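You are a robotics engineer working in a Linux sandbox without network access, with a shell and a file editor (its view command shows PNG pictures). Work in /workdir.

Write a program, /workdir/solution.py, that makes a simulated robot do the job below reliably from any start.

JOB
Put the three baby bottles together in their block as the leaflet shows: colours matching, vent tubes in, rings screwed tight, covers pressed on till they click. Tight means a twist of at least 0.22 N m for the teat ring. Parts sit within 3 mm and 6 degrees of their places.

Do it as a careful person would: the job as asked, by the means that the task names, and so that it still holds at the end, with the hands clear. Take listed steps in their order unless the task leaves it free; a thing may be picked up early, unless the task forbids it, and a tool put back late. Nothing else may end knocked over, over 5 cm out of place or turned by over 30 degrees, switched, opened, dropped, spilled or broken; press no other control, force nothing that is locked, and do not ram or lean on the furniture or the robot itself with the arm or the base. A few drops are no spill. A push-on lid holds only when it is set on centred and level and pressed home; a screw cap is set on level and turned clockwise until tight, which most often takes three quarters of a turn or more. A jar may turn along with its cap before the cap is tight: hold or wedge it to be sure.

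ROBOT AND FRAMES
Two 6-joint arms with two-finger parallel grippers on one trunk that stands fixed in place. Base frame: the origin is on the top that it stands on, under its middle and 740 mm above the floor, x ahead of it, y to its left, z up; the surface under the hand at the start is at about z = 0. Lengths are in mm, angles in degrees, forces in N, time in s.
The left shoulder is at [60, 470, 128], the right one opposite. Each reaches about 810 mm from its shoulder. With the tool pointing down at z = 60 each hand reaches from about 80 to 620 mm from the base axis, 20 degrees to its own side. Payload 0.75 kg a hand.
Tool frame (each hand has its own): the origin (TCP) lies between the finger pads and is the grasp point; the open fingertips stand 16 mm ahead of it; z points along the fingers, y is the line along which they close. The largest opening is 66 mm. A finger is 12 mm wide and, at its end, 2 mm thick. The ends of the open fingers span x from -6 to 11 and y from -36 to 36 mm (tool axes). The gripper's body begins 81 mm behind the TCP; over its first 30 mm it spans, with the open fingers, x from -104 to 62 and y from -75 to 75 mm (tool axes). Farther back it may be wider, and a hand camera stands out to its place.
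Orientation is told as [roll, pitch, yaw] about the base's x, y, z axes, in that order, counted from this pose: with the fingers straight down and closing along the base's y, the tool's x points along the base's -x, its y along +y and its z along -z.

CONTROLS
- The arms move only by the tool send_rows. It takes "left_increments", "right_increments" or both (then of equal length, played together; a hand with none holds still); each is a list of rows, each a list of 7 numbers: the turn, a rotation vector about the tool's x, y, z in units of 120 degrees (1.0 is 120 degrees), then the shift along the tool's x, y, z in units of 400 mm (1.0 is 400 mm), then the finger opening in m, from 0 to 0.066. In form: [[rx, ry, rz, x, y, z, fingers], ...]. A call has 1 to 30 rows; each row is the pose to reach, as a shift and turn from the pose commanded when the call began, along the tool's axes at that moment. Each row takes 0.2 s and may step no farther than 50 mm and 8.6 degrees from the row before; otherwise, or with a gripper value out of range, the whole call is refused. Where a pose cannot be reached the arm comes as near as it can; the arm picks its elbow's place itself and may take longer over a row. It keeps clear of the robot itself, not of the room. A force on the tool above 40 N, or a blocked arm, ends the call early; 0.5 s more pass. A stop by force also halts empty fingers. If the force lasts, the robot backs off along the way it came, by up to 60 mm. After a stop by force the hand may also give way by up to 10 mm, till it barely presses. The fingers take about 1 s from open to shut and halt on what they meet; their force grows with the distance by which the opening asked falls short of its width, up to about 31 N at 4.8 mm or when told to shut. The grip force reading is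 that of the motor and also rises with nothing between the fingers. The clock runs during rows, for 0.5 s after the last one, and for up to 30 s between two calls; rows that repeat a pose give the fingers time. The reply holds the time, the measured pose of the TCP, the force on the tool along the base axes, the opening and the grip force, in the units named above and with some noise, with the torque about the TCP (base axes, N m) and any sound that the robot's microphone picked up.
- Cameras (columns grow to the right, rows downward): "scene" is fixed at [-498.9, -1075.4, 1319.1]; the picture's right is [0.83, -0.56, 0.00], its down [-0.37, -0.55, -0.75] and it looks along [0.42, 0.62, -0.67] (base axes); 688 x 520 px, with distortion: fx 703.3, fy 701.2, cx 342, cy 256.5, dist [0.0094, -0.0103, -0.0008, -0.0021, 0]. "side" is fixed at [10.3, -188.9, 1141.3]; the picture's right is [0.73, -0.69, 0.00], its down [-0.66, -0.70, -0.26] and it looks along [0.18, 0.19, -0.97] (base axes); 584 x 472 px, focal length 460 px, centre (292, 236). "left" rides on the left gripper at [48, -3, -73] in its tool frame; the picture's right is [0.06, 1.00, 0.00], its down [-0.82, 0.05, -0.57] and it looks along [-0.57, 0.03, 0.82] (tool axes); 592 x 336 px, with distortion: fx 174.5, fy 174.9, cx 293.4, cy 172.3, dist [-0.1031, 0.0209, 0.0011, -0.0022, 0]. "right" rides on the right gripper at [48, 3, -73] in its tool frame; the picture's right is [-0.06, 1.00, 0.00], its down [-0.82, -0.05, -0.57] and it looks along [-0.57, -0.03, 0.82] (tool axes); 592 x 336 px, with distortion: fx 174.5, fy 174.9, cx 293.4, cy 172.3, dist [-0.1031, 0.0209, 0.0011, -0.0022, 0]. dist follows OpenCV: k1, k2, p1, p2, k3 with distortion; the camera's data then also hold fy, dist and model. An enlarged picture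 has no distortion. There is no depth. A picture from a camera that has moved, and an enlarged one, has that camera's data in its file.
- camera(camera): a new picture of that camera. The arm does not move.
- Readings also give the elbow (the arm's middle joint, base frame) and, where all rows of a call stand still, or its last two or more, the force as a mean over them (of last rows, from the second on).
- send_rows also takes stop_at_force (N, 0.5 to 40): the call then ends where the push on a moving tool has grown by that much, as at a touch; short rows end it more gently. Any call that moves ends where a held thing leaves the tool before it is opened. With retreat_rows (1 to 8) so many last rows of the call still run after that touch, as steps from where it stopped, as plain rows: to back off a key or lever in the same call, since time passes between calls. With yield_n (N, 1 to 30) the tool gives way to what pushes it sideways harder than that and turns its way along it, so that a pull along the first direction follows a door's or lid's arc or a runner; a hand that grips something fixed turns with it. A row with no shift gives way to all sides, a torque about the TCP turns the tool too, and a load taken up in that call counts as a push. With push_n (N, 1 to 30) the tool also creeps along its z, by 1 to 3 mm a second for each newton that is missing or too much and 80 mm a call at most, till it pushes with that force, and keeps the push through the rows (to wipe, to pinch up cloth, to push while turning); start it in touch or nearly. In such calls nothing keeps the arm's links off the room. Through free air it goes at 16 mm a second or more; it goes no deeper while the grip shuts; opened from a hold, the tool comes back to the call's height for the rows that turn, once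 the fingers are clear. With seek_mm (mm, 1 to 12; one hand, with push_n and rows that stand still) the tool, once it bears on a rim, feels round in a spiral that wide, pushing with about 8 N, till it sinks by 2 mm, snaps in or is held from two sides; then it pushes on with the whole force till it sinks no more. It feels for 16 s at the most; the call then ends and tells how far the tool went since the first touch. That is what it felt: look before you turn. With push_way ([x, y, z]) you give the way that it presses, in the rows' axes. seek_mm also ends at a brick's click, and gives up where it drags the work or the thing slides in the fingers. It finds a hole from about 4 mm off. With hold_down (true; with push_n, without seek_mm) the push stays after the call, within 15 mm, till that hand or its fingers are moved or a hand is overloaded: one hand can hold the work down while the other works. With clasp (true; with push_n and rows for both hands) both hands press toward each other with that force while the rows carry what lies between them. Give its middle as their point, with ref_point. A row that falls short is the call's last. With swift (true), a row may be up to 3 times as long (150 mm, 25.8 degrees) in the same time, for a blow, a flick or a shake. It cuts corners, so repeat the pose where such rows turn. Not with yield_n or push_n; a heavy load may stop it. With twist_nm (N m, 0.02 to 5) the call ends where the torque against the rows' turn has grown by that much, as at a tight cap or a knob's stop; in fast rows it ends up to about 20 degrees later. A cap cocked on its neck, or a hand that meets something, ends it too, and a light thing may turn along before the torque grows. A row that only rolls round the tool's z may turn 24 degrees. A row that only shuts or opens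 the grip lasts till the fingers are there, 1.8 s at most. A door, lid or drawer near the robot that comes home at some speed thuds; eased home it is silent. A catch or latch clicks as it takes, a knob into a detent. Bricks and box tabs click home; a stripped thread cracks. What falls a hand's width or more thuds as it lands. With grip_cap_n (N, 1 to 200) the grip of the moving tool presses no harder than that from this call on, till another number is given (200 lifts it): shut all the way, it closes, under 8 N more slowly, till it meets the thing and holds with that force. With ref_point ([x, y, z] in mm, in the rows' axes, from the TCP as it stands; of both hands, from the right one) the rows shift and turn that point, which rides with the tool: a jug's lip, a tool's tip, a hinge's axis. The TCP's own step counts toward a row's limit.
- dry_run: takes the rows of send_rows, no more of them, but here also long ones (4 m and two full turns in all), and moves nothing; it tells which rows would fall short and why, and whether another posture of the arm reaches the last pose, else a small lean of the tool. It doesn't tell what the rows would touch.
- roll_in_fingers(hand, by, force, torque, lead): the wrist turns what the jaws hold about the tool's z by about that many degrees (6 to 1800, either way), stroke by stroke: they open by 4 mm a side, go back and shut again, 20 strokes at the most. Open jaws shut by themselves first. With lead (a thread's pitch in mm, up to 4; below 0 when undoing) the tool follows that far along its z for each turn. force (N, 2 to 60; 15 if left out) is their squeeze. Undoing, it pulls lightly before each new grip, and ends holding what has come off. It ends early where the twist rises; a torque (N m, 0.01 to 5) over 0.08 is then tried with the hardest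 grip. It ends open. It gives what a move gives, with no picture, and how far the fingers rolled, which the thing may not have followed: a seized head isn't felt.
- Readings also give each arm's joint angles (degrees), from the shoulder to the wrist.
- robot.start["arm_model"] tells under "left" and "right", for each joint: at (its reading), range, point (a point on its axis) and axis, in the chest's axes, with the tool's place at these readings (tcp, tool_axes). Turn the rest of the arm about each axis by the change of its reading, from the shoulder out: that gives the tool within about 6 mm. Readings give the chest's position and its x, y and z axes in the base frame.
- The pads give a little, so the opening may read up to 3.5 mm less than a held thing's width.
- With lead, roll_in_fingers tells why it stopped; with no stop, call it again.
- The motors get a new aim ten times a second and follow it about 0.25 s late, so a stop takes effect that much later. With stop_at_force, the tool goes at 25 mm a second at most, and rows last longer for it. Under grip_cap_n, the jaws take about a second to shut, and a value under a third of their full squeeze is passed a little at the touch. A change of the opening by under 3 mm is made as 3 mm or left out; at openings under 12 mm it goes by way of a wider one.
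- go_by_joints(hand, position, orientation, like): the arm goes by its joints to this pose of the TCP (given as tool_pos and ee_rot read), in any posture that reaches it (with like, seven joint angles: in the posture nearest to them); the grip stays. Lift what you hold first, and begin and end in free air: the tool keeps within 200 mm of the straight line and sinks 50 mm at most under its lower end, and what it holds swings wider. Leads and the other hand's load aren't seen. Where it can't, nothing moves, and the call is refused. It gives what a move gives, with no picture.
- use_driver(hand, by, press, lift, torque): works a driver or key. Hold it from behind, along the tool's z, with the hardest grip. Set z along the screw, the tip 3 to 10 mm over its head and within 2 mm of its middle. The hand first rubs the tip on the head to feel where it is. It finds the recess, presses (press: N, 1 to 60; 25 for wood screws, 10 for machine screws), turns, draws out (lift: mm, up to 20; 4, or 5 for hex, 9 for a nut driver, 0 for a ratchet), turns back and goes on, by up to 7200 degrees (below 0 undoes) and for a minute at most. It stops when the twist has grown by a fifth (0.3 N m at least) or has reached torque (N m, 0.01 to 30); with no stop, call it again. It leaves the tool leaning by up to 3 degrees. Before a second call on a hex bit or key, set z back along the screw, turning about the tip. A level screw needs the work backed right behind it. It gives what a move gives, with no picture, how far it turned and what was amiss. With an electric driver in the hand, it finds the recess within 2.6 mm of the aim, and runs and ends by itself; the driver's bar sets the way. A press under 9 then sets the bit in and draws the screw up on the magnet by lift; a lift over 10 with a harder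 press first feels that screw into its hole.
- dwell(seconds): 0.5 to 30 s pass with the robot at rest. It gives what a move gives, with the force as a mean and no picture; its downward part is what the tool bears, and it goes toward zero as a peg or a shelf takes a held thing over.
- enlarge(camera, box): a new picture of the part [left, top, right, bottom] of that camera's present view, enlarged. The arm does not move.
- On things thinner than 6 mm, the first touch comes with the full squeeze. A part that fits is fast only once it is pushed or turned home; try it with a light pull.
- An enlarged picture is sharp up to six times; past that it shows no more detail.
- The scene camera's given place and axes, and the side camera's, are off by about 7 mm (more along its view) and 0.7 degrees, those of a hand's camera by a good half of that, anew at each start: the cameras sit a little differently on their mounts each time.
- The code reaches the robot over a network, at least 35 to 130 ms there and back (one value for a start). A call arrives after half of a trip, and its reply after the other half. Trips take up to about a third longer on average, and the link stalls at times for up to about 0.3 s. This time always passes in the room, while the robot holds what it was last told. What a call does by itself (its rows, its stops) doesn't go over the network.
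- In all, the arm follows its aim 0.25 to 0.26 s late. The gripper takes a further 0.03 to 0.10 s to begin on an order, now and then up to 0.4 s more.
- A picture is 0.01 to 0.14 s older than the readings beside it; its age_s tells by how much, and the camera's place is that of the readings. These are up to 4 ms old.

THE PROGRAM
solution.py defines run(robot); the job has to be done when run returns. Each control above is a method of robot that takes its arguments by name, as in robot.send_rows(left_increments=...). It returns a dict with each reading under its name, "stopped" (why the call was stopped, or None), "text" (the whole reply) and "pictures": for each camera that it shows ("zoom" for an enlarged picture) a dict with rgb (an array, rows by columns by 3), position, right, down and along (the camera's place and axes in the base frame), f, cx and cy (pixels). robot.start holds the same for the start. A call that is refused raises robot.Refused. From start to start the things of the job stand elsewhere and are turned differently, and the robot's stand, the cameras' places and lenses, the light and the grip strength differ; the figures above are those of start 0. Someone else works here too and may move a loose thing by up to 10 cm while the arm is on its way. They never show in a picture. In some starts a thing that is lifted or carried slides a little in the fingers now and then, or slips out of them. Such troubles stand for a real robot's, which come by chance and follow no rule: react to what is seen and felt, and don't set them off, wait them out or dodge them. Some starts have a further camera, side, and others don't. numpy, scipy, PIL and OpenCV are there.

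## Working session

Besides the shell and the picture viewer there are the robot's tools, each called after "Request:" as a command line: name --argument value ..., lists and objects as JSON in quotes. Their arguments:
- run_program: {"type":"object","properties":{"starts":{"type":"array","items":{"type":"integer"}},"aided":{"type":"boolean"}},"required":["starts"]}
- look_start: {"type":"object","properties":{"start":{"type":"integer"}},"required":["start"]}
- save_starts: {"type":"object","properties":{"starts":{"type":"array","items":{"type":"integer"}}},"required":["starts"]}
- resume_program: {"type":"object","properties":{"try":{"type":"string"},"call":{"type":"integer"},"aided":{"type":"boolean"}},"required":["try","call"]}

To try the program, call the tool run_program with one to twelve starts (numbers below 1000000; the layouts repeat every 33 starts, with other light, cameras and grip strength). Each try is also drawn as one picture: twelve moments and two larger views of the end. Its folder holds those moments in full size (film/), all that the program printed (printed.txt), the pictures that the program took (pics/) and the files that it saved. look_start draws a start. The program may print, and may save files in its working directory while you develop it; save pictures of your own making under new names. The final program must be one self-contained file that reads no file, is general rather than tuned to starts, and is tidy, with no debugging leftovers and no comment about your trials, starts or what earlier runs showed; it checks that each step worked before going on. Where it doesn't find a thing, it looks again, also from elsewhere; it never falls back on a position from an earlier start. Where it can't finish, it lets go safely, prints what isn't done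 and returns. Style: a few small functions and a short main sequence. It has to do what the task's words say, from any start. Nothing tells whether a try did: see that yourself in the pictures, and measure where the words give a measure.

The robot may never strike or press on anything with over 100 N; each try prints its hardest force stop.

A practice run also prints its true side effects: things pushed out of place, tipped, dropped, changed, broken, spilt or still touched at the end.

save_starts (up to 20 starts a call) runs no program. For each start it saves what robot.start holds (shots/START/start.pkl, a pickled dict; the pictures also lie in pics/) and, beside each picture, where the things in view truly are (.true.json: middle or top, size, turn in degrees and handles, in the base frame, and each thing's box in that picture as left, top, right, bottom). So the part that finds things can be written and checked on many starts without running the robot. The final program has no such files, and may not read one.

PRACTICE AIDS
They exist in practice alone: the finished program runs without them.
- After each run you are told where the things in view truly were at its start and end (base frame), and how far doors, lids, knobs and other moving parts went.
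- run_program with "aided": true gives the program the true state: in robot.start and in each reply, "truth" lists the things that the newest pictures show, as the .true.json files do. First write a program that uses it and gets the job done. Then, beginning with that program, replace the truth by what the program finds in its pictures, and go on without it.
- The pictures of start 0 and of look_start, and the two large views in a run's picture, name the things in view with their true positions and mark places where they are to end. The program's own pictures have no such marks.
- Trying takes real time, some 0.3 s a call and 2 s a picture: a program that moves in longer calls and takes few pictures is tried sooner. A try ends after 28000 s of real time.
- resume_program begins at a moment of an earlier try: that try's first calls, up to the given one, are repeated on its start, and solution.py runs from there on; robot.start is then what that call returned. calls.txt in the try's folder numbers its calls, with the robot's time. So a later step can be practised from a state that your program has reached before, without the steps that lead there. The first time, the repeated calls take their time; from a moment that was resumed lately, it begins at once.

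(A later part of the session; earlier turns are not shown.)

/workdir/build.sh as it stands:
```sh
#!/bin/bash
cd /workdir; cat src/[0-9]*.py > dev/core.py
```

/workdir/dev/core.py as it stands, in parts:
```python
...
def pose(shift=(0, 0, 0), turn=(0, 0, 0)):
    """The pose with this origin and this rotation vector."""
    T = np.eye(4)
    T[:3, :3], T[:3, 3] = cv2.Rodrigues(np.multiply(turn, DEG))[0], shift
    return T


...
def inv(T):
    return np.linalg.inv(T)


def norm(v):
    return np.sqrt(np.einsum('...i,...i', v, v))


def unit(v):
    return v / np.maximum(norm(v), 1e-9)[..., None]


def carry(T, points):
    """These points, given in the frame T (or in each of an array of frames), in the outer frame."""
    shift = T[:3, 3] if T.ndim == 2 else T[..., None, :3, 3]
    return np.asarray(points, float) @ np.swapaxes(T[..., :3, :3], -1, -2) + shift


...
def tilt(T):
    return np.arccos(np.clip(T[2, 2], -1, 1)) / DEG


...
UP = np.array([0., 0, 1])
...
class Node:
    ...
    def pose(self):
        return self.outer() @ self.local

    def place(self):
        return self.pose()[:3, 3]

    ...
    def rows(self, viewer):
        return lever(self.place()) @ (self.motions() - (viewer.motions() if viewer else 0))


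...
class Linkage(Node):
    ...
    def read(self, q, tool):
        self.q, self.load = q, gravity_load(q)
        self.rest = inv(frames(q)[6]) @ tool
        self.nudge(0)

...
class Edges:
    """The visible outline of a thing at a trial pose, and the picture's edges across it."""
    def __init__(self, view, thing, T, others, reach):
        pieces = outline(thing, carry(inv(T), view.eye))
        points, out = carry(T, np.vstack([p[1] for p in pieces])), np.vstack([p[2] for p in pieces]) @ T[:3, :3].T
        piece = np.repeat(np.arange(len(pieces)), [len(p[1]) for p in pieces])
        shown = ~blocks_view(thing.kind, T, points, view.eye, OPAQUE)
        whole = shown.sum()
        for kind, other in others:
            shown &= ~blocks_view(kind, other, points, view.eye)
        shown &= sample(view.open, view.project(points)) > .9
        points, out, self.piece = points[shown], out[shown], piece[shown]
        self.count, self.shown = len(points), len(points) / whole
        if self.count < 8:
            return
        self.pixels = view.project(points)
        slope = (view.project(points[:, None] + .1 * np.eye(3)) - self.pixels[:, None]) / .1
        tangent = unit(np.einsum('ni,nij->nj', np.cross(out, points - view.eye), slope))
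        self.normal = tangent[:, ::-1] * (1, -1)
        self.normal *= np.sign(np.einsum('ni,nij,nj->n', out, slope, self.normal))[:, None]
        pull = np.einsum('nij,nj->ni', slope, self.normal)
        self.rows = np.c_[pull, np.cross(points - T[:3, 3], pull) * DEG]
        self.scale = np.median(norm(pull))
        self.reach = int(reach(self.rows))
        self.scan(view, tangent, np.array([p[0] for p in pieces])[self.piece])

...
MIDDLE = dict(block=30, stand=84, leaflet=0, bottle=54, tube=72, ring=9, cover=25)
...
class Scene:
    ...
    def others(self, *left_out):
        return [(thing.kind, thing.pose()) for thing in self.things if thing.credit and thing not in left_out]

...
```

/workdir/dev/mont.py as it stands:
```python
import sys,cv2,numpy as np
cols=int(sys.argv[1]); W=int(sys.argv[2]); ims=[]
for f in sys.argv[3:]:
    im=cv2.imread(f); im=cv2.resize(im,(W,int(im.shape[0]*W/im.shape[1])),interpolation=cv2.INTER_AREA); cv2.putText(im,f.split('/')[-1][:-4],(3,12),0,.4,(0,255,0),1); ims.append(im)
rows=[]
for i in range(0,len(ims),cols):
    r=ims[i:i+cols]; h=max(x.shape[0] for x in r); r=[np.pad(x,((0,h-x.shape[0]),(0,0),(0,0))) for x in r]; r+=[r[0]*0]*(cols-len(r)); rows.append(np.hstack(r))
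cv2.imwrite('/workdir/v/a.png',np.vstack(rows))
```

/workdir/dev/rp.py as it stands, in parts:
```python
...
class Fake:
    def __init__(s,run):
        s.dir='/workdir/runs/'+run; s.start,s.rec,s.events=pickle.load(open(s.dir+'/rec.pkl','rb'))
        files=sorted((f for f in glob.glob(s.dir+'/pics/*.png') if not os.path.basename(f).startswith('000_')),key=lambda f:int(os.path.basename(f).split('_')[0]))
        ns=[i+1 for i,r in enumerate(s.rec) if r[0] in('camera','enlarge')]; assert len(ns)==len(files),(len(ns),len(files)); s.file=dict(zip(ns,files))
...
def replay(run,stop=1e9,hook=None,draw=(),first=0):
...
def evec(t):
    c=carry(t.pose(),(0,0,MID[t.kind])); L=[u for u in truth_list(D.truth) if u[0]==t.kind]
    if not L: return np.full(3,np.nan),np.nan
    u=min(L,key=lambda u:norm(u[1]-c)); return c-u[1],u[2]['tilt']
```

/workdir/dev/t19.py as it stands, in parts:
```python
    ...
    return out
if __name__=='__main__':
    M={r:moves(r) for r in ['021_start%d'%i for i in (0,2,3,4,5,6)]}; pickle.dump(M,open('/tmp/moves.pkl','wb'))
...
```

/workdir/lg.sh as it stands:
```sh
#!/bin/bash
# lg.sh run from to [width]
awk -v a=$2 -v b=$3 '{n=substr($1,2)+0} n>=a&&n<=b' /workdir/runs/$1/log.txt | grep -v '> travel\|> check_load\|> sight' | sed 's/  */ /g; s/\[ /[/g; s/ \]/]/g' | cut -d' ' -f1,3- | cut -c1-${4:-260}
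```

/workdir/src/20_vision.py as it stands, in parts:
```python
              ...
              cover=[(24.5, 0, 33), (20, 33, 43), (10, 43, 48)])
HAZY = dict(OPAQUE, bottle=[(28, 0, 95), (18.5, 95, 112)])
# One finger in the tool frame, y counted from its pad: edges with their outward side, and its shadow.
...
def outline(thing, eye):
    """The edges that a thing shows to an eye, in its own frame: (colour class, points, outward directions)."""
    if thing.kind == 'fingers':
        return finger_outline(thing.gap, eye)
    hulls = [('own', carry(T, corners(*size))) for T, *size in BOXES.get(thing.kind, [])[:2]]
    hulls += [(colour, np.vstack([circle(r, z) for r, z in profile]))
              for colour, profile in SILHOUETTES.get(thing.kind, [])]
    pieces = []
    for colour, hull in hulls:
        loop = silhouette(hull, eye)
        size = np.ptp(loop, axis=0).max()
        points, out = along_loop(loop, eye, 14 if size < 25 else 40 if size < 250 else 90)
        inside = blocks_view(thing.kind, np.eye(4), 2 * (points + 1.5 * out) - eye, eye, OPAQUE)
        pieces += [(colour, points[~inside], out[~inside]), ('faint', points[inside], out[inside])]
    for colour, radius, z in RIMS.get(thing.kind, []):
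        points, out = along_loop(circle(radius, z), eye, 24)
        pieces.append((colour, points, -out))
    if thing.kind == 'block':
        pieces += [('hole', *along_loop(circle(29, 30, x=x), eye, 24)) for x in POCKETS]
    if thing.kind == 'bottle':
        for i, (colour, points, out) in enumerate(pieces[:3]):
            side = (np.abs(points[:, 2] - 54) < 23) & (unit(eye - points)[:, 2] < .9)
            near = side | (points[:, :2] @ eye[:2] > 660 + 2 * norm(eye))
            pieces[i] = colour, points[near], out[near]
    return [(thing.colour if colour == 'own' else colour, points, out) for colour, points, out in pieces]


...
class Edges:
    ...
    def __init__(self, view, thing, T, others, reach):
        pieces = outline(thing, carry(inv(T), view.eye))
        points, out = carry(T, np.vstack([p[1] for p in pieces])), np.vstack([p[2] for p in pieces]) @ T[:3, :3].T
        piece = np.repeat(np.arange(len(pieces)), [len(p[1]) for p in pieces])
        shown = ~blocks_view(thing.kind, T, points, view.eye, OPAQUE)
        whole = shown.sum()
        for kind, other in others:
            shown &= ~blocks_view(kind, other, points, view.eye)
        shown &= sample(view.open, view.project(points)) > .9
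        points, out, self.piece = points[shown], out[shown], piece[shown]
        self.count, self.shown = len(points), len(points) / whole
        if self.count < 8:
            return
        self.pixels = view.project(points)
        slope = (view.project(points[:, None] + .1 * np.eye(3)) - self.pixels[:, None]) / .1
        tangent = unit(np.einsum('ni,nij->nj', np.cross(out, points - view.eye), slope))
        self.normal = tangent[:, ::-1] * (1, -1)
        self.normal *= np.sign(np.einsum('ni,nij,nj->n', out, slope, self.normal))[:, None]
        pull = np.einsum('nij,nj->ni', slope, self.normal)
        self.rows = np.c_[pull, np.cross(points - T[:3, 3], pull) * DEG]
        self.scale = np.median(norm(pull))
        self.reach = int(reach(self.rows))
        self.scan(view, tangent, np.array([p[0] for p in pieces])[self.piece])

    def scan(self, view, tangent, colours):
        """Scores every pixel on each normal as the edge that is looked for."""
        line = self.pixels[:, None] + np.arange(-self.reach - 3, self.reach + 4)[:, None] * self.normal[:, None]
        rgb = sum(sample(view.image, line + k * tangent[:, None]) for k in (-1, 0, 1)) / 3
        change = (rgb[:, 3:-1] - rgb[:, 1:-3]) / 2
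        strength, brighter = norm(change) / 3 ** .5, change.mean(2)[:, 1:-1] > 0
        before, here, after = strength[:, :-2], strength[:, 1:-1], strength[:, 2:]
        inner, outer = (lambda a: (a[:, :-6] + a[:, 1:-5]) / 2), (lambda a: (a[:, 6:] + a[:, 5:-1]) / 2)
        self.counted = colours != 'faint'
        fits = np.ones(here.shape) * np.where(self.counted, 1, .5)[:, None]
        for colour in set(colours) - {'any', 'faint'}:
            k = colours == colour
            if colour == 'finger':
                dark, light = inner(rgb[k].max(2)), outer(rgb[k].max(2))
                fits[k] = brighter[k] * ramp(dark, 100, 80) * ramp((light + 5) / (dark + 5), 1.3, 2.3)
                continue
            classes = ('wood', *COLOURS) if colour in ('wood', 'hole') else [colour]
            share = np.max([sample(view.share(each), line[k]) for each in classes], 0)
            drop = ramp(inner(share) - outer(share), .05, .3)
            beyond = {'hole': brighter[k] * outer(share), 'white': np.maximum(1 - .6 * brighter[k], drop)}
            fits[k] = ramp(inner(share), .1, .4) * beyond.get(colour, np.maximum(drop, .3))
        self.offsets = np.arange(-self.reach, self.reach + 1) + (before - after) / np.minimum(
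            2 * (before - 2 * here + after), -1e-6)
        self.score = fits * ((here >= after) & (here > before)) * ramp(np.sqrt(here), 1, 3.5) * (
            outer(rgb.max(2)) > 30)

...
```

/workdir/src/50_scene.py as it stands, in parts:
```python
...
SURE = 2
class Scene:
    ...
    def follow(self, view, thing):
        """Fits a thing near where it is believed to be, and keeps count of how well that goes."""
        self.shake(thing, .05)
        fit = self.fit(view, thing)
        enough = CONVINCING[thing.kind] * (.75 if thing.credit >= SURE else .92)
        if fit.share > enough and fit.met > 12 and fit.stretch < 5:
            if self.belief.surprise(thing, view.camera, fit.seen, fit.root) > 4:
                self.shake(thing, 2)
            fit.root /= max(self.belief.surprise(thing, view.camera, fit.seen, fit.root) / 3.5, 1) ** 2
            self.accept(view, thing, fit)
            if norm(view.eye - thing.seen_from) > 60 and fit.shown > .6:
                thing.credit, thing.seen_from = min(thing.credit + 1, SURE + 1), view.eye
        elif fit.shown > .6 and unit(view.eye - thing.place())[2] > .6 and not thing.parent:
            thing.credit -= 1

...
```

View /workdir/v/a.png

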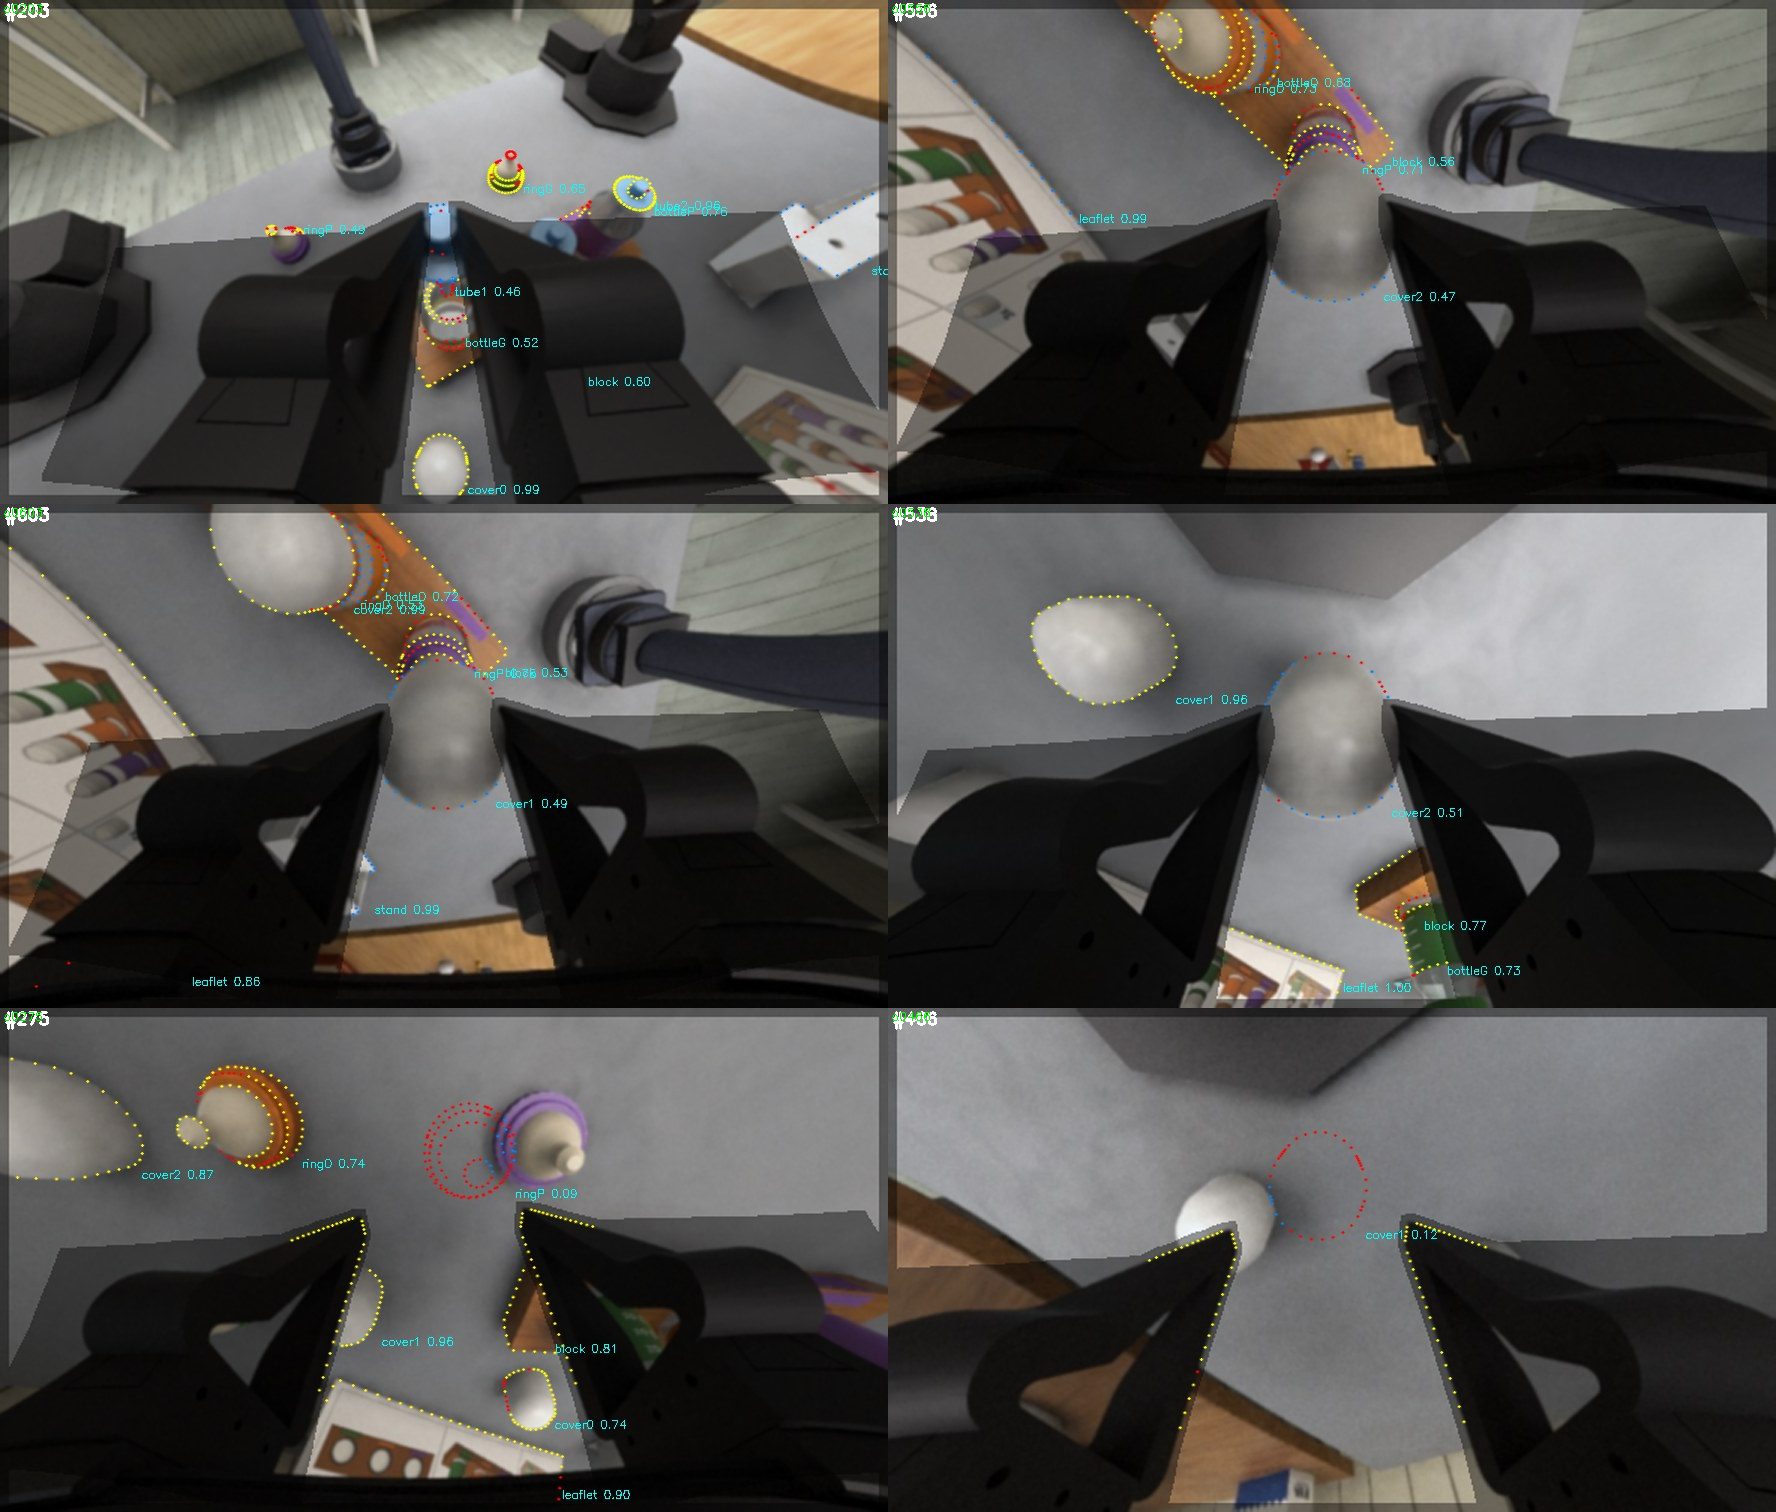

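```bash
cd /workdir; ./lg.sh 021_start6 255 338 200 | grep -v "trim" | sed 's/-bottle. 0.00[^;]*;//; s/-tube. 0.00[^;]*;\?//; s/bottle. [^;]*;//' | cut -c1-150
```

```text
#255 . r1 p[108.5 -26.6 205.4] F[2 10 4] Tz0.09 gap58.5 
#256 look r block 0.59 v0.5 s0.2 [116.4 -30.9 -0.3] e[-3 -1 0] t0/0; - ringO 0.62 v1.0 s0.3 [-0.1 0.5 103.8] ax[-0.3 -0.] e[-4 -1 -2] t0
#257 . r4 p[109.6 -24.6 170.2] F[0 1 3] Tz0.02 gap58.5 
#258 look r block 0.61 v0.4 s0.4 [116.5 -30.8 -0.2] e[-3 -1 0] t0/0; - ringO 0.64 v1.0 s0.6 [-0.2 0.4 103.6] ax[-0.2 0.1] e[-4 -1 -2] t0
#259 . r2 p[109.6 -25.1 154.2] F[0 2 3] Tz0.06 gap58.5 
#260 . r1 p[108.7 -24.1 151.6] F[0 -4 0] Tz0.06 gap58.5 
#261 . r1 p[110.1 -22.7 150.2] F[0 -5 0] Tz0.09 gap58.5 
#262 . r1 p[109.3 -23.1 150.5] F[-1 -6 -2] Tz0.05 gap58.5 
#263 . r1 p[109.1 -23.5 146.3] F[0 1 3] Tz0.06 gap58.5 
#264 . r1 p[108.9 -23.9 145.1] F[0 -3 1] Tz0.07 gap41.2 {'grip_cap_n': 200} 
#265 . r3 p[108.9 -24.2 144.8] F[1 6 15] Tz0.02 gap41.2 
#266 . r30 p[109.7 -24.6 143.] F[1 6 15] Tz0.14 gap41.2 {'twist_nm': 0.27} 
#267 . r1 p[109.7 -24.9 143.] F[0 2 11] Tz0.15 gap41.2 {'twist_nm': 0.27} 
#268 . r3 p[109.7 -24.4 143.2] F[0 -2 2] Tz-0.01 gap41.2 
#269 . r1 p[109.5 -23.9 143.1] F[1 -1 0] Tz0.09 gap58.1 
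#270 . r30 p[109.7 -22.8 148.9] F[0 -1 -1] Tz-0.13 gap58.1 
#271 . r4 p[109.5 -23.1 149.3] F[-1 1 -1] Tz-0.09 gap58.1 
#272 look r block 0.65 v0.3 s0.5 [116.5 -30.9 -0.2] e[-3 -1 0] t0/0; - ringO 0.65 v1.0 s1.7 [-1.8 -0.4 101.8] ax[-0.2 0.3] e[-4 -2 -2] t0
#273 . r1 p[108.9 -25.2 141.7] F[2 10 1] Tz-0.09 gap58.1 
#274 . r1 p[108.9 -25.6 141.6] F[0 5 0] Tz0.01 gap47.3 {'grip_cap_n': 200} 
#274 !! TROUBLE the fingers missed the ledge of a ring
#274 > recover 
#275 . r3 p[108.5 -25. 141.6] F[1 0 0] Tz-0.02 gap47.3 
#275 > let_go right
#276 . r1 p[108.6 -25.4 141.5] F[0 1 -1] Tz0.04 gap63.3 
#277 . r4 p[108. -28. 197.2] F[0 1 -3] Tz0.01 gap63.3 
#277 > locate 
#277 > survey 0
#277 > install ringP bottleP
#277 > pick right ringP [257.7 -148.3 19.6]t0 [0. 0. 55.]
#277 > reach_for right ringP [257.7 -148.3 19.6]t0 66
#278 . r16 p[255.8 -138.1 82.9] F[2 1 2] Tz0.09 gap65.9 
#279 look r ringP 0.61 v1.0 s0.9 [256.2 -150.5 -0.4] e[-5 -3 -1] t0/0
#280 . r3 p[255.1 -140. 44.3] F[0 2 3] Tz-0.07 gap65.9 
#281 look r ringP 0.64 v1.0 s1.3 [256.2 -150.6 -0.4] e[-5 -3 -1] t0/0
#282 . r2 p[254.6 -141.2 27.9] F[0 1 2] Tz0.10 gap65.9 
#283 . r1 p[255.8 -140.1 27.1] F[1 1 2] Tz-0.05 gap65.9 
#284 . r1 p[255.9 -140.7 22.1] F[-1 1 4] Tz-0.11 gap65.9 
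#285 . r1 p[255.7 -140.8 21.7] F[-1 0 4] Tz-0.05 gap48.4 {'grip_cap_n': 200} 
#286 . r5 p[254.1 -143.6 72.] F[0 -1 -5] Tz0.05 gap48.4 
#287 look r ringP 0.69 v0.8 s1.1 [1.4 -0. 20.8] ax[-1.3 -0.1] e[-4 -2 -2] t1/0
#287 > put right bottleP [0. 0. 105.5]t0 [115.5 -125.3 133.9]t1
#288 . r8 p[109.7 -121.3 178.9] F[2 8 1] Tz0.11 gap48.4 
#289 look r - ringP 0.71 v0.8 s0.6 [1. -0. 21.4] ax[-1.3 -0.3] e[-3 0 -3] t1/1; 
#290 . r1 p[105.7 -122.3 180.] F[0 0 -4] Tz0.11 gap48.4 
#291 look r - ringP 0.74 v0.8 s0.3 [1. -0. 21.7] ax[-1.7 -0.3] e[-3 0 -5] t1/1; 
#292 . r1 p[107. -117. 186.5] F[-1 -1 -4] Tz-0.10 gap48.4 
#293 look r - ringP 0.70 v0.8 s0.2 [1. -0. 21.6] ax[-1.9 -0.2] e[-3 -1 -4] t0/3; -tube0 0.62 v0.3 s0.5 [-0.8 -0.2 41.4] ax[-0. 0.] e[-
#294 . r5 p[107.1 -118.3 159.4] F[0 0 4] Tz-0.06 gap48.4 
#295 look r - ringP 0.74 v0.8 s0.2 [1. -0. 21.7] ax[-1.8 -0.3] e[-3 0 -4] t1/3; 
#296 . r1 p[106.9 -119.5 157.5] F[0 3 2] Tz-0.06 gap48.4 
#297 . r1 p[106.8 -118.8 153.2] F[0 0 3] Tz-0.03 gap48.4 
#298 . r2 p[107.8 -119.2 143.3] F[0 0 2] Tz0.09 gap48.4 
#299 . r1 p[107.6 -118.8 135.9] F[-1 1 3] Tz0.07 gap48.4 
#299 > let_go right bottleP
#300 . r1 p[107.4 -119.1 134.5] F[0 2 3] Tz-0.04 gap64.4 
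#301 . r5 p[106.1 -122.3 192.5] F[2 1 -4] Tz0.05 gap64.4 
#302 look r  ringP 0.65 v1.0 s1.0 [-0.5 -1.1 103.8] ax[-0.1 -0.1] e[-4 -2 -2] t0/0; 
#302 > screw ringP
#302 > reach_for right ringP [115.8 -126.4 141.8]t0 58
#303 . r25 p[107.1 -120.1 205.5] F[-3 -6 -5] Tz-0.09 gap58.4 
#304 look r  ringP 0.74 v1.0 s0.5 [-0.5 -1.1 103.9] ax[-0.2 -0.1] e[-4 -2 -2] t0/0; 
#305 . r3 p[108.6 -118.4 169.1] F[0 0 3] Tz-0.09 gap58.4 
#306 look r - ringP 0.68 v1.0 s0.9 [-0.5 -1.1 103.8] ax[-0.2 0.2] e[-4 -2 -2] t0/0; 
#307 . r2 p[108.9 -119.2 151.] F[-1 1 3] Tz-0.11 gap58.4 
#308 . r1 p[109.1 -119.3 144.6] F[0 1 4] Tz0.01 gap58.4 
#309 . r1 p[109.2 -120.1 143.1] F[0 1 5] Tz0.09 gap41.6 {'grip_cap_n': 200} 
#310 . r3 p[108.8 -120.4 142.8] F[-2 -2 12] Tz0.00 gap41.6 
#311 . r30 p[108.8 -119.7 141.6] F[0 4 9] Tz0.18 gap41.6 {'twist_nm': 0.27} 
#312 . r18 p[109.1 -120.8 140.3] F[0 2 10] Tz0.13 gap41.6 {'twist_nm': 0.27} 
#313 . r3 p[109.2 -120.9 140.5] F[2 2 3] Tz0.08 gap41.6 
#314 . r1 p[108.9 -120.8 140.7] F[2 2 0] Tz-0.07 gap57.5 
#315 . r30 p[108.8 -120.3 146.7] F[1 4 0] Tz-0.08 gap57.5 
#316 . r18 p[108.2 -120.3 146.9] F[0 2 0] Tz-0.06 gap57.5 
#317 look r - ringP 0.71 v1.0 s1.7 [-1.1 -0.4 102.7] ax[-0.1 0.4] e[-3 -1 0] t0/0; 
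#318 . r1 p[107.7 -120.5 145.3] F[0 1 2] Tz-0.05 gap57.5 
#319 . r1 p[110.1 -120.6 144.9] F[0 2 2] Tz0.03 gap57.5 
#320 . r1 p[108.7 -119.7 144.6] F[0 3 2] Tz-0.09 gap57.5 
#321 . r1 p[109.1 -119.8 144.4] F[1 2 3] Tz0.06 gap57.5 
#322 . r1 p[108.9 -120.1 144.3] F[0 0 2] Tz-0.01 gap41.0 {'grip_cap_n': 200} 
#323 . r3 p[108.3 -120.3 144.1] F[-1 4 19] Tz0.03 gap41.0 
#324 . r30 p[108. -120.7 141.2] F[0 0 16] Tz0.14 gap40.7 {'twist_nm': 0.27} 
#325 . r18 p[109.1 -119.8 141.6] F[3 8 15] Tz0.33 gap40.7 {'twist_nm': 0.27} 
#326 . r3 p[109.4 -119.4 141.8] F[0 3 2] Tz-0.03 gap40.7 
#327 . r1 p[109.3 -119.4 141.9] F[1 3 2] Tz0.00 gap57.8 
#328 . r30 p[108.7 -119.3 147.3] F[1 0 -1] Tz-0.06 gap57.8 
#329 . r19 p[107.7 -118.4 146.5] F[1 6 -1] Tz-0.09 gap57.8 
#330 look r - ringP 0.70 v1.0 s1.8 [-0.4 -0.5 100.8] ax[-0.1 0.4] e[-3 -2 0] t0/0; 
#331 . r1 p[107.6 -118.6 143.] F[0 4 2] Tz-0.07 gap57.8 
#332 . r1 p[109.9 -120. 141.9] F[1 6 1] Tz-0.13 gap57.8 
#333 . r1 p[108.3 -120.3 141.3] F[0 3 1] Tz-0.07 gap57.8 
#334 . r1 p[108.2 -119.8 141.3] F[0 1 0] Tz-0.02 gap57.8 
#335 . r1 p[107.8 -118.7 141.5] F[1 2 -1] Tz0.01 gap40.9 {'grip_cap_n': 200} 
#336 . r3 p[107.4 -119.3 140.8] F[1 8 29] Tz0.08 gap40.9 
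#337 . r30 p[106.9 -120.7 141.2] F[0 2 2] Tz-0.09 gap40.7 {'twist_nm': 0.27} stopped in row 7 (right hand): the torque grew by the amount asked; the c
#338 . r3 p[106.9 -120.6 141.2] F[0 1 1] Tz-0.08 gap40.7 
#338 > let_go right
```

```bash
cd /workdir; grep -n "lose\|TROUBLE" runs/021_start0/log.txt | cut -c1-110 | head -30; grep "lose\|TROUBLE" runs/021_start3/log.txt | cut -c1-110 | head -12; cd dev; cat > t23.py <<'E'
from rp import *
run=sys.argv[1]; ns=[int(x) for x in sys.argv[2:]]; replay(run,max(ns),None,ns)
E
python3 t23.py 021_start6 256 272 293; python3 mont.py 1 1184 /tmp/r0256.jpg /tmp/r0293.jpg
```

```text
135:#79 118s     !! TROUBLE a bottle does not go onto its seat
163:#94 139s     !! TROUBLE a bottle does not go onto its seat
198:#114 163s     !! TROUBLE a bottle does not go onto its seat
232:#134 187s     !! TROUBLE a bottle does not go onto its seat
260:#149 208s     !! TROUBLE a bottle does not go onto its seat
331:#189 250s     !! TROUBLE the left arm stopped: stopped in row 3 (left hand): the force on the tool passed 
502:#287 355s       > lose block
503:#287 355s       !! TROUBLE a block is not where it was
825:#489 595s         !! TROUBLE the left arm stopped: stopped in row 6 (left hand): the held thing left the t
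828:#490 597s   > lose tube1
1289:#782 932s   !! TROUBLE not found: block
1743:#1068 1272s   !! TROUBLE not found: block
2197:#1354 1614s   !! TROUBLE not found: block
2651:#1640 1947s   !! TROUBLE not found: block
3105:#1926 2279s   !! TROUBLE not found: block
#84 104s     !! TROUBLE a bottle does not go onto its seat
#166 208s     !! TROUBLE a bottle does not go onto its seat
#185 226s     !! TROUBLE the right arm stopped: stopped in row 2 (right hand): the force on the tool passed it
#190 230s       !! TROUBLE a bottle has slipped
#197 233s       > lose block
#197 233s       !! TROUBLE a block is not where it was
#482 542s   !! TROUBLE not found: block
#767 850s   !! TROUBLE not found: block
#1052 1162s   !! TROUBLE not found: block
```

View /workdir/v/a.png

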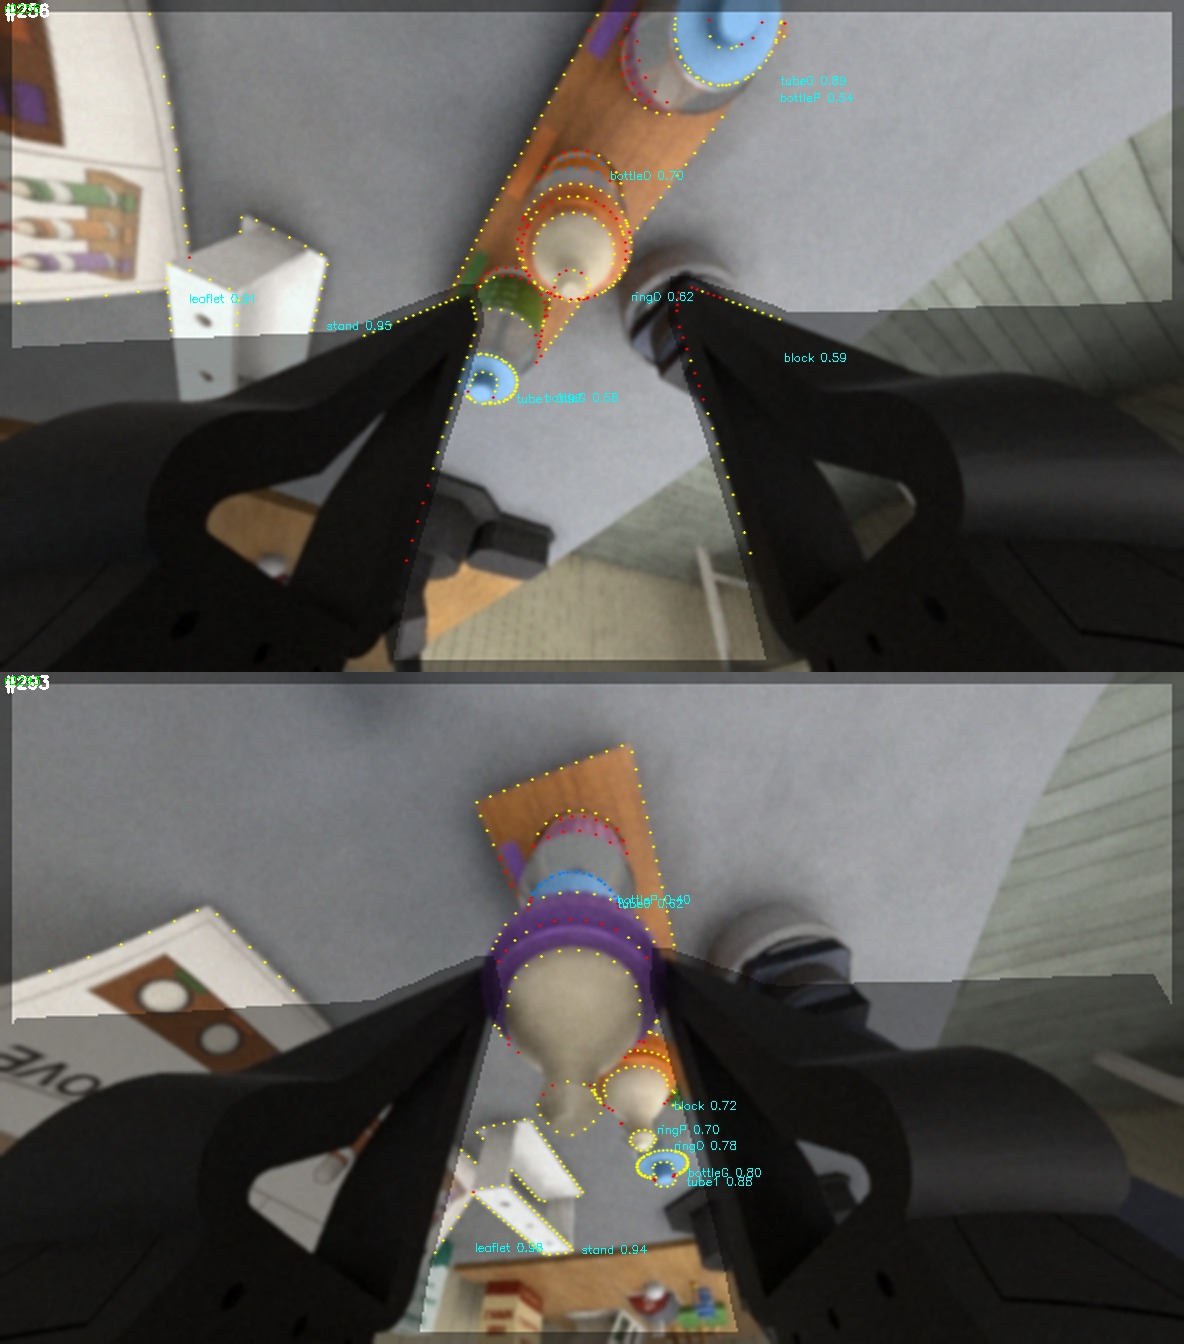

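```bash
cd /workdir; python3 - <<'E'
def sub(p,*pairs):
    s=open(p).read()
    for a,b in pairs:
        assert a in s,(p,a)
        s=s.replace(a,b)
    open(p,'w').write(s)
sub('src/20_vision.py',
("bottle=[(28, 0, 95), (18.5, 95, 112)])","bottle=[(31, 0, 30), (28, 30, 95), (18.5, 95, 112)])"),
("40 if size < 250 else 90)","40 if size < 250 else 120)"),
("        self.scan(view, tangent, np.array([p[0] for p in pieces])[self.piece])","        self.scan(view, tangent, np.array([p[0] for p in pieces])[self.piece], thing.credit >= SURE)"),
("    def scan(self, view, tangent, colours):","    def scan(self, view, tangent, colours, familiar):"),
("'white': np.maximum(1 - .6 * brighter[k], drop)}","'white': np.maximum(1 - (.15 if familiar else .6) * brighter[k], drop)}"))
sub('src/50_scene.py',("(.75 if thing.credit >= SURE else .92)","(.6 if thing.parent else .75 if thing.credit >= SURE else .92)"))
E
./build.sh; cd dev; cat > t24.py <<'E'
from rp import *
def one(run):
    out=[]
    def hook(S,n,arm,v,fits,R):
        t=arm.held
        if t and t in fits and norm((t.place()-S.block.place())[:2])<140 and t.place()[2]>20 and tilt(t.pose())<15:
            H=[h for h in S.things if h.parent and h.kind==dict(tube='bottle',ring='bottle',cover='ring').get(t.kind)] or [S.block]
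            h=min(H,key=lambda h:norm((h.place()-t.place())[:2])); e,tl=evec(t); eh,_=evec(h)
            if t.kind=='bottle' or norm((h.place()-t.place())[:2])<12:
                x=unit(arm.tool.pose()[:3,0]*(1,1,0)); d=e-eh
                out.append((t.kind,run,n,d@x,d@np.cross(x,UP),e[2],eh[2],tilt(t.pose()),tl,fits[t].share,fits[h].share if h in fits else 0,fits[S.block].share))
    replay(run,700,hook); return out
if __name__=='__main__':
    from multiprocessing import Pool
    L=sum(Pool(2).map(one,[os.path.basename(f) for a in sys.argv[1:] for f in sorted(glob.glob('/workdir/runs/'+a))],1),[]); pickle.dump(L,open('/tmp/t24.pkl','wb')); np.set_printoptions(precision=2)
    for k in ('bottle','tube','ring','cover'):
        A=np.array([l[3:] for l in L if l[0]==k]); A=A[np.isfinite(A).all(1)]; print(k,len(A),'x y z zh tilt true share sh.h sh.b\n  mean',A.mean(0),'\n  sd  ',A.std(0),'\n  min ',A.min(0),'\n  max ',A.max(0))
E
export OMP_NUM_THREADS=1 OPENBLAS_NUM_THREADS=1; time python3 t24.py '021_start[2456]'
```

```text
bottle 26 x y z zh tilt true share sh.h sh.b
  mean [-0.14 -0.01 -0.19 -0.34  0.44  0.85  0.75  0.86  0.86] 
  sd   [0.89 0.67 1.03 0.14 0.26 0.6  0.1  0.08 0.08] 
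  min  [-1.58 -1.33 -3.06 -0.59  0.05  0.    0.53  0.67  0.67] 
  max  [ 1.61  1.59  1.4  -0.05  1.09  2.    0.92  0.97  0.97]
tube 57 x y z zh tilt true share sh.h sh.b
  mean [ 0.45 -0.3  -1.41 -0.22  1.07  1.42  0.84  0.57  0.82] 
  sd   [0.96 0.92 1.49 0.18 0.84 1.08 0.18 0.26 0.07] 
  min  [-0.95 -3.21 -5.06 -0.5   0.1   0.    0.32  0.    0.57] 
  max  [2.74 0.97 0.76 0.19 3.84 5.   1.   0.95 0.98]
ring 25 x y z zh tilt true share sh.h sh.b
  mean [-0.85 -0.38 -2.09  0.12  0.83  1.2   0.77  0.44  0.82] 
  sd   [1.19 0.57 1.18 0.38 1.01 0.94 0.03 0.27 0.07] 
  min  [-3.51 -1.44 -4.67 -0.44  0.08  0.    0.69  0.    0.69] 
  max  [ 0.96  1.01 -0.58  0.74  5.08  4.    0.82  0.91  0.94]
cover 34 x y z zh tilt true share sh.h sh.b
  mean [-2.23 -0.45 -3.58  0.36  3.41  1.74  0.71  0.68  0.76] 
  sd   [1.14 0.52 1.4  0.46 2.79 2.34 0.09 0.1  0.06] 
  min  [-3.87 -1.17 -5.98 -0.54  0.25  0.    0.57  0.42  0.65] 
  max  [ 0.36  0.72 -0.16  0.8   9.73  8.    0.9   0.87  0.93]
real	1m12.331s
user	2m4.165s
sys	0m0.860s
```

```bash
cd /workdir/dev; cat > t25.py <<'E'
from rp import *
def one(run):
    out=[]
    def hook(S,n,arm,v,fits,R):
        for t,f in fits.items():
            if t.kind in('ring','cover','tube','bottle') and t.seen and norm(carry(t.pose(),(0,0,MIDDLE[t.kind]))-v.eye)<190 and t is not arm.held and tilt(t.pose())<5:
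                T=t.pose().copy(); e,_=evec(t)
                E=Edges(v,t,T,S.others(t),lambda r:4)
                if E.count<8: continue
                vote=E.score*np.exp(-(E.offsets/2)**2/2); k=vote.argmax(1); i=np.arange(E.count); off=E.offsets[i,k]/norm(E.rows[:,:3]); ok=vote[i,k]>.25
                P=np.array([np.linalg.solve(*(lambda r:(np.eye(3),np.zeros(3)))(0))]); L=carry(inv(T),E.points); eye=carry(inv(T),v.eye); az=(unit(L[:,:2])@unit(eye[:2]))
                out.extend((t.kind,bool(t.parent),E.piece[j],L[j,2],az[j],off[j],ok[j],e[2]) for j in i)
    replay(run,700,hook); return out
if __name__=='__main__':
    from multiprocessing import Pool
    L=sum(Pool(2).map(one,[os.path.basename(f) for a in sys.argv[1:] for f in sorted(glob.glob('/workdir/runs/'+a))],1),[]); np.set_printoptions(precision=2)
    for k in ('bottle','tube','ring','cover'):
      for par in (False,True):
        A=np.array([l[2:] for l in L if l[0]==k and l[1]==par],float); print(k,'seated' if par else 'table','ez %.2f'%np.nanmean(A[:,5])); G={}
        for p,z,az,off,ok,_ in A: G.setdefault((int(p),int(round(z/6)*6),'near' if az>.5 else 'far' if az<-.5 else 'side'),[]).append((off,ok))
        print('   ',' '.join('p%d z%d %s %.2f(%d%%)'%(*g,np.median([o for o,ok in v if ok] or [9]),100*np.mean([ok for _,ok in v])) for g,v in sorted(G.items()) if len(v)>40))
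E
sed -i 's/        self.pixels = view.project(points)/        self.pixels = view.project(points); self.points = points/' core.py; export OMP_NUM_THREADS=1 OPENBLAS_NUM_THREADS=1; time python3 t25.py '021_start[2456]'
```

```text
bottle table ez 0.01
    p0 z30 near 0.20(93%) p2 z78 near 0.15(88%) p3 z114 far -0.13(93%) p3 z114 near -0.10(100%) p3 z114 side -0.09(87%) p4 z114 far -0.10(100%) p4 z114 near -0.09(97%) p4 z114 side -0.06(99%)
bottle seated ez -0.16
    p0 z30 near -0.18(42%) p2 z78 near 0.50(64%) p3 z114 far -0.21(97%) p3 z114 near -0.10(100%) p3 z114 side -0.14(91%) p4 z114 far 0.01(100%) p4 z114 near -0.06(100%) p4 z114 side 0.02(98%)
tube table ez -0.13
    p0 z12 side -0.15(97%) p0 z24 side 0.27(61%) p2 z72 far -0.14(100%) p2 z72 near -0.07(99%) p2 z72 side 0.03(100%) p5 z72 near 0.20(93%) p5 z72 side -0.14(61%) p5 z78 side -0.81(62%) p5 z84 far -0.85(66%) p5 z84 side -0.78(73%)
tube seated ez -0.89
    p2 z72 far -0.18(97%) p2 z72 near -0.20(99%) p2 z72 side 0.08(98%) p3 z72 near -0.62(100%) p4 z84 far -0.61(94%) p4 z84 side -0.53(95%) p5 z72 near 0.43(95%) p5 z72 side 0.01(91%) p5 z78 side -0.05(84%) p5 z84 far -0.83(60%) p5 z84 side -0.39(65%)
ring table ez -0.75
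    p0 z0 near 0.06(100%) p0 z0 side 0.14(100%) p0 z12 far -0.10(68%) p0 z12 side -0.02(99%) p2 z18 far -0.03(50%) p2 z18 side 0.73(75%) p3 z12 near 0.04(56%) p4 z48 far -0.27(97%) p4 z48 side -0.07(100%) p5 z48 near -0.08(92%) p6 z18 near 0.02(99%) p6 z18 side 0.04(97%)
ring seated ez -0.15
    p0 z0 near 0.01(95%) p0 z0 side 0.06(89%) p0 z6 near 0.14(81%) p0 z6 side 0.26(88%) p0 z12 far -0.04(68%) p0 z12 near 0.17(77%) p0 z12 side -0.01(86%) p2 z12 side 0.00(41%) p2 z18 far 0.02(55%) p2 z18 side 0.56(72%) p3 z12 near -0.09(60%) p3 z12 side -0.23(54%) p4 z48 far -0.19(93%) p4 z48 side -0.05(93%) p4 z54 far -0.09(96%) p5 z48 near 0.03(68%) p5 z48 side 0.03(66%) p6 z18 near 0.02(99%) p6 z18 side -0.04(97%)
cover table ez -0.56
    p0 z0 near -0.25(92%) p0 z30 side -0.36(98%) p0 z36 side -0.23(96%) p0 z42 far -0.25(100%) p0 z42 side -0.25(98%)
cover seated ez -1.30
    p0 z0 near -0.08(100%) p0 z0 side -0.08(100%) p0 z6 side -0.03(100%) p0 z12 side -0.07(98%) p0 z18 near -0.04(100%) p0 z18 side -0.10(94%) p0 z24 near -0.05(100%) p0 z24 side -0.15(96%) p0 z30 side -0.15(99%) p0 z36 side -0.09(96%) p0 z42 far -0.10(100%) p0 z42 side -0.04(94%)
real	1m10.188s
user	2m2.380s
sys	0m0.648s
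```

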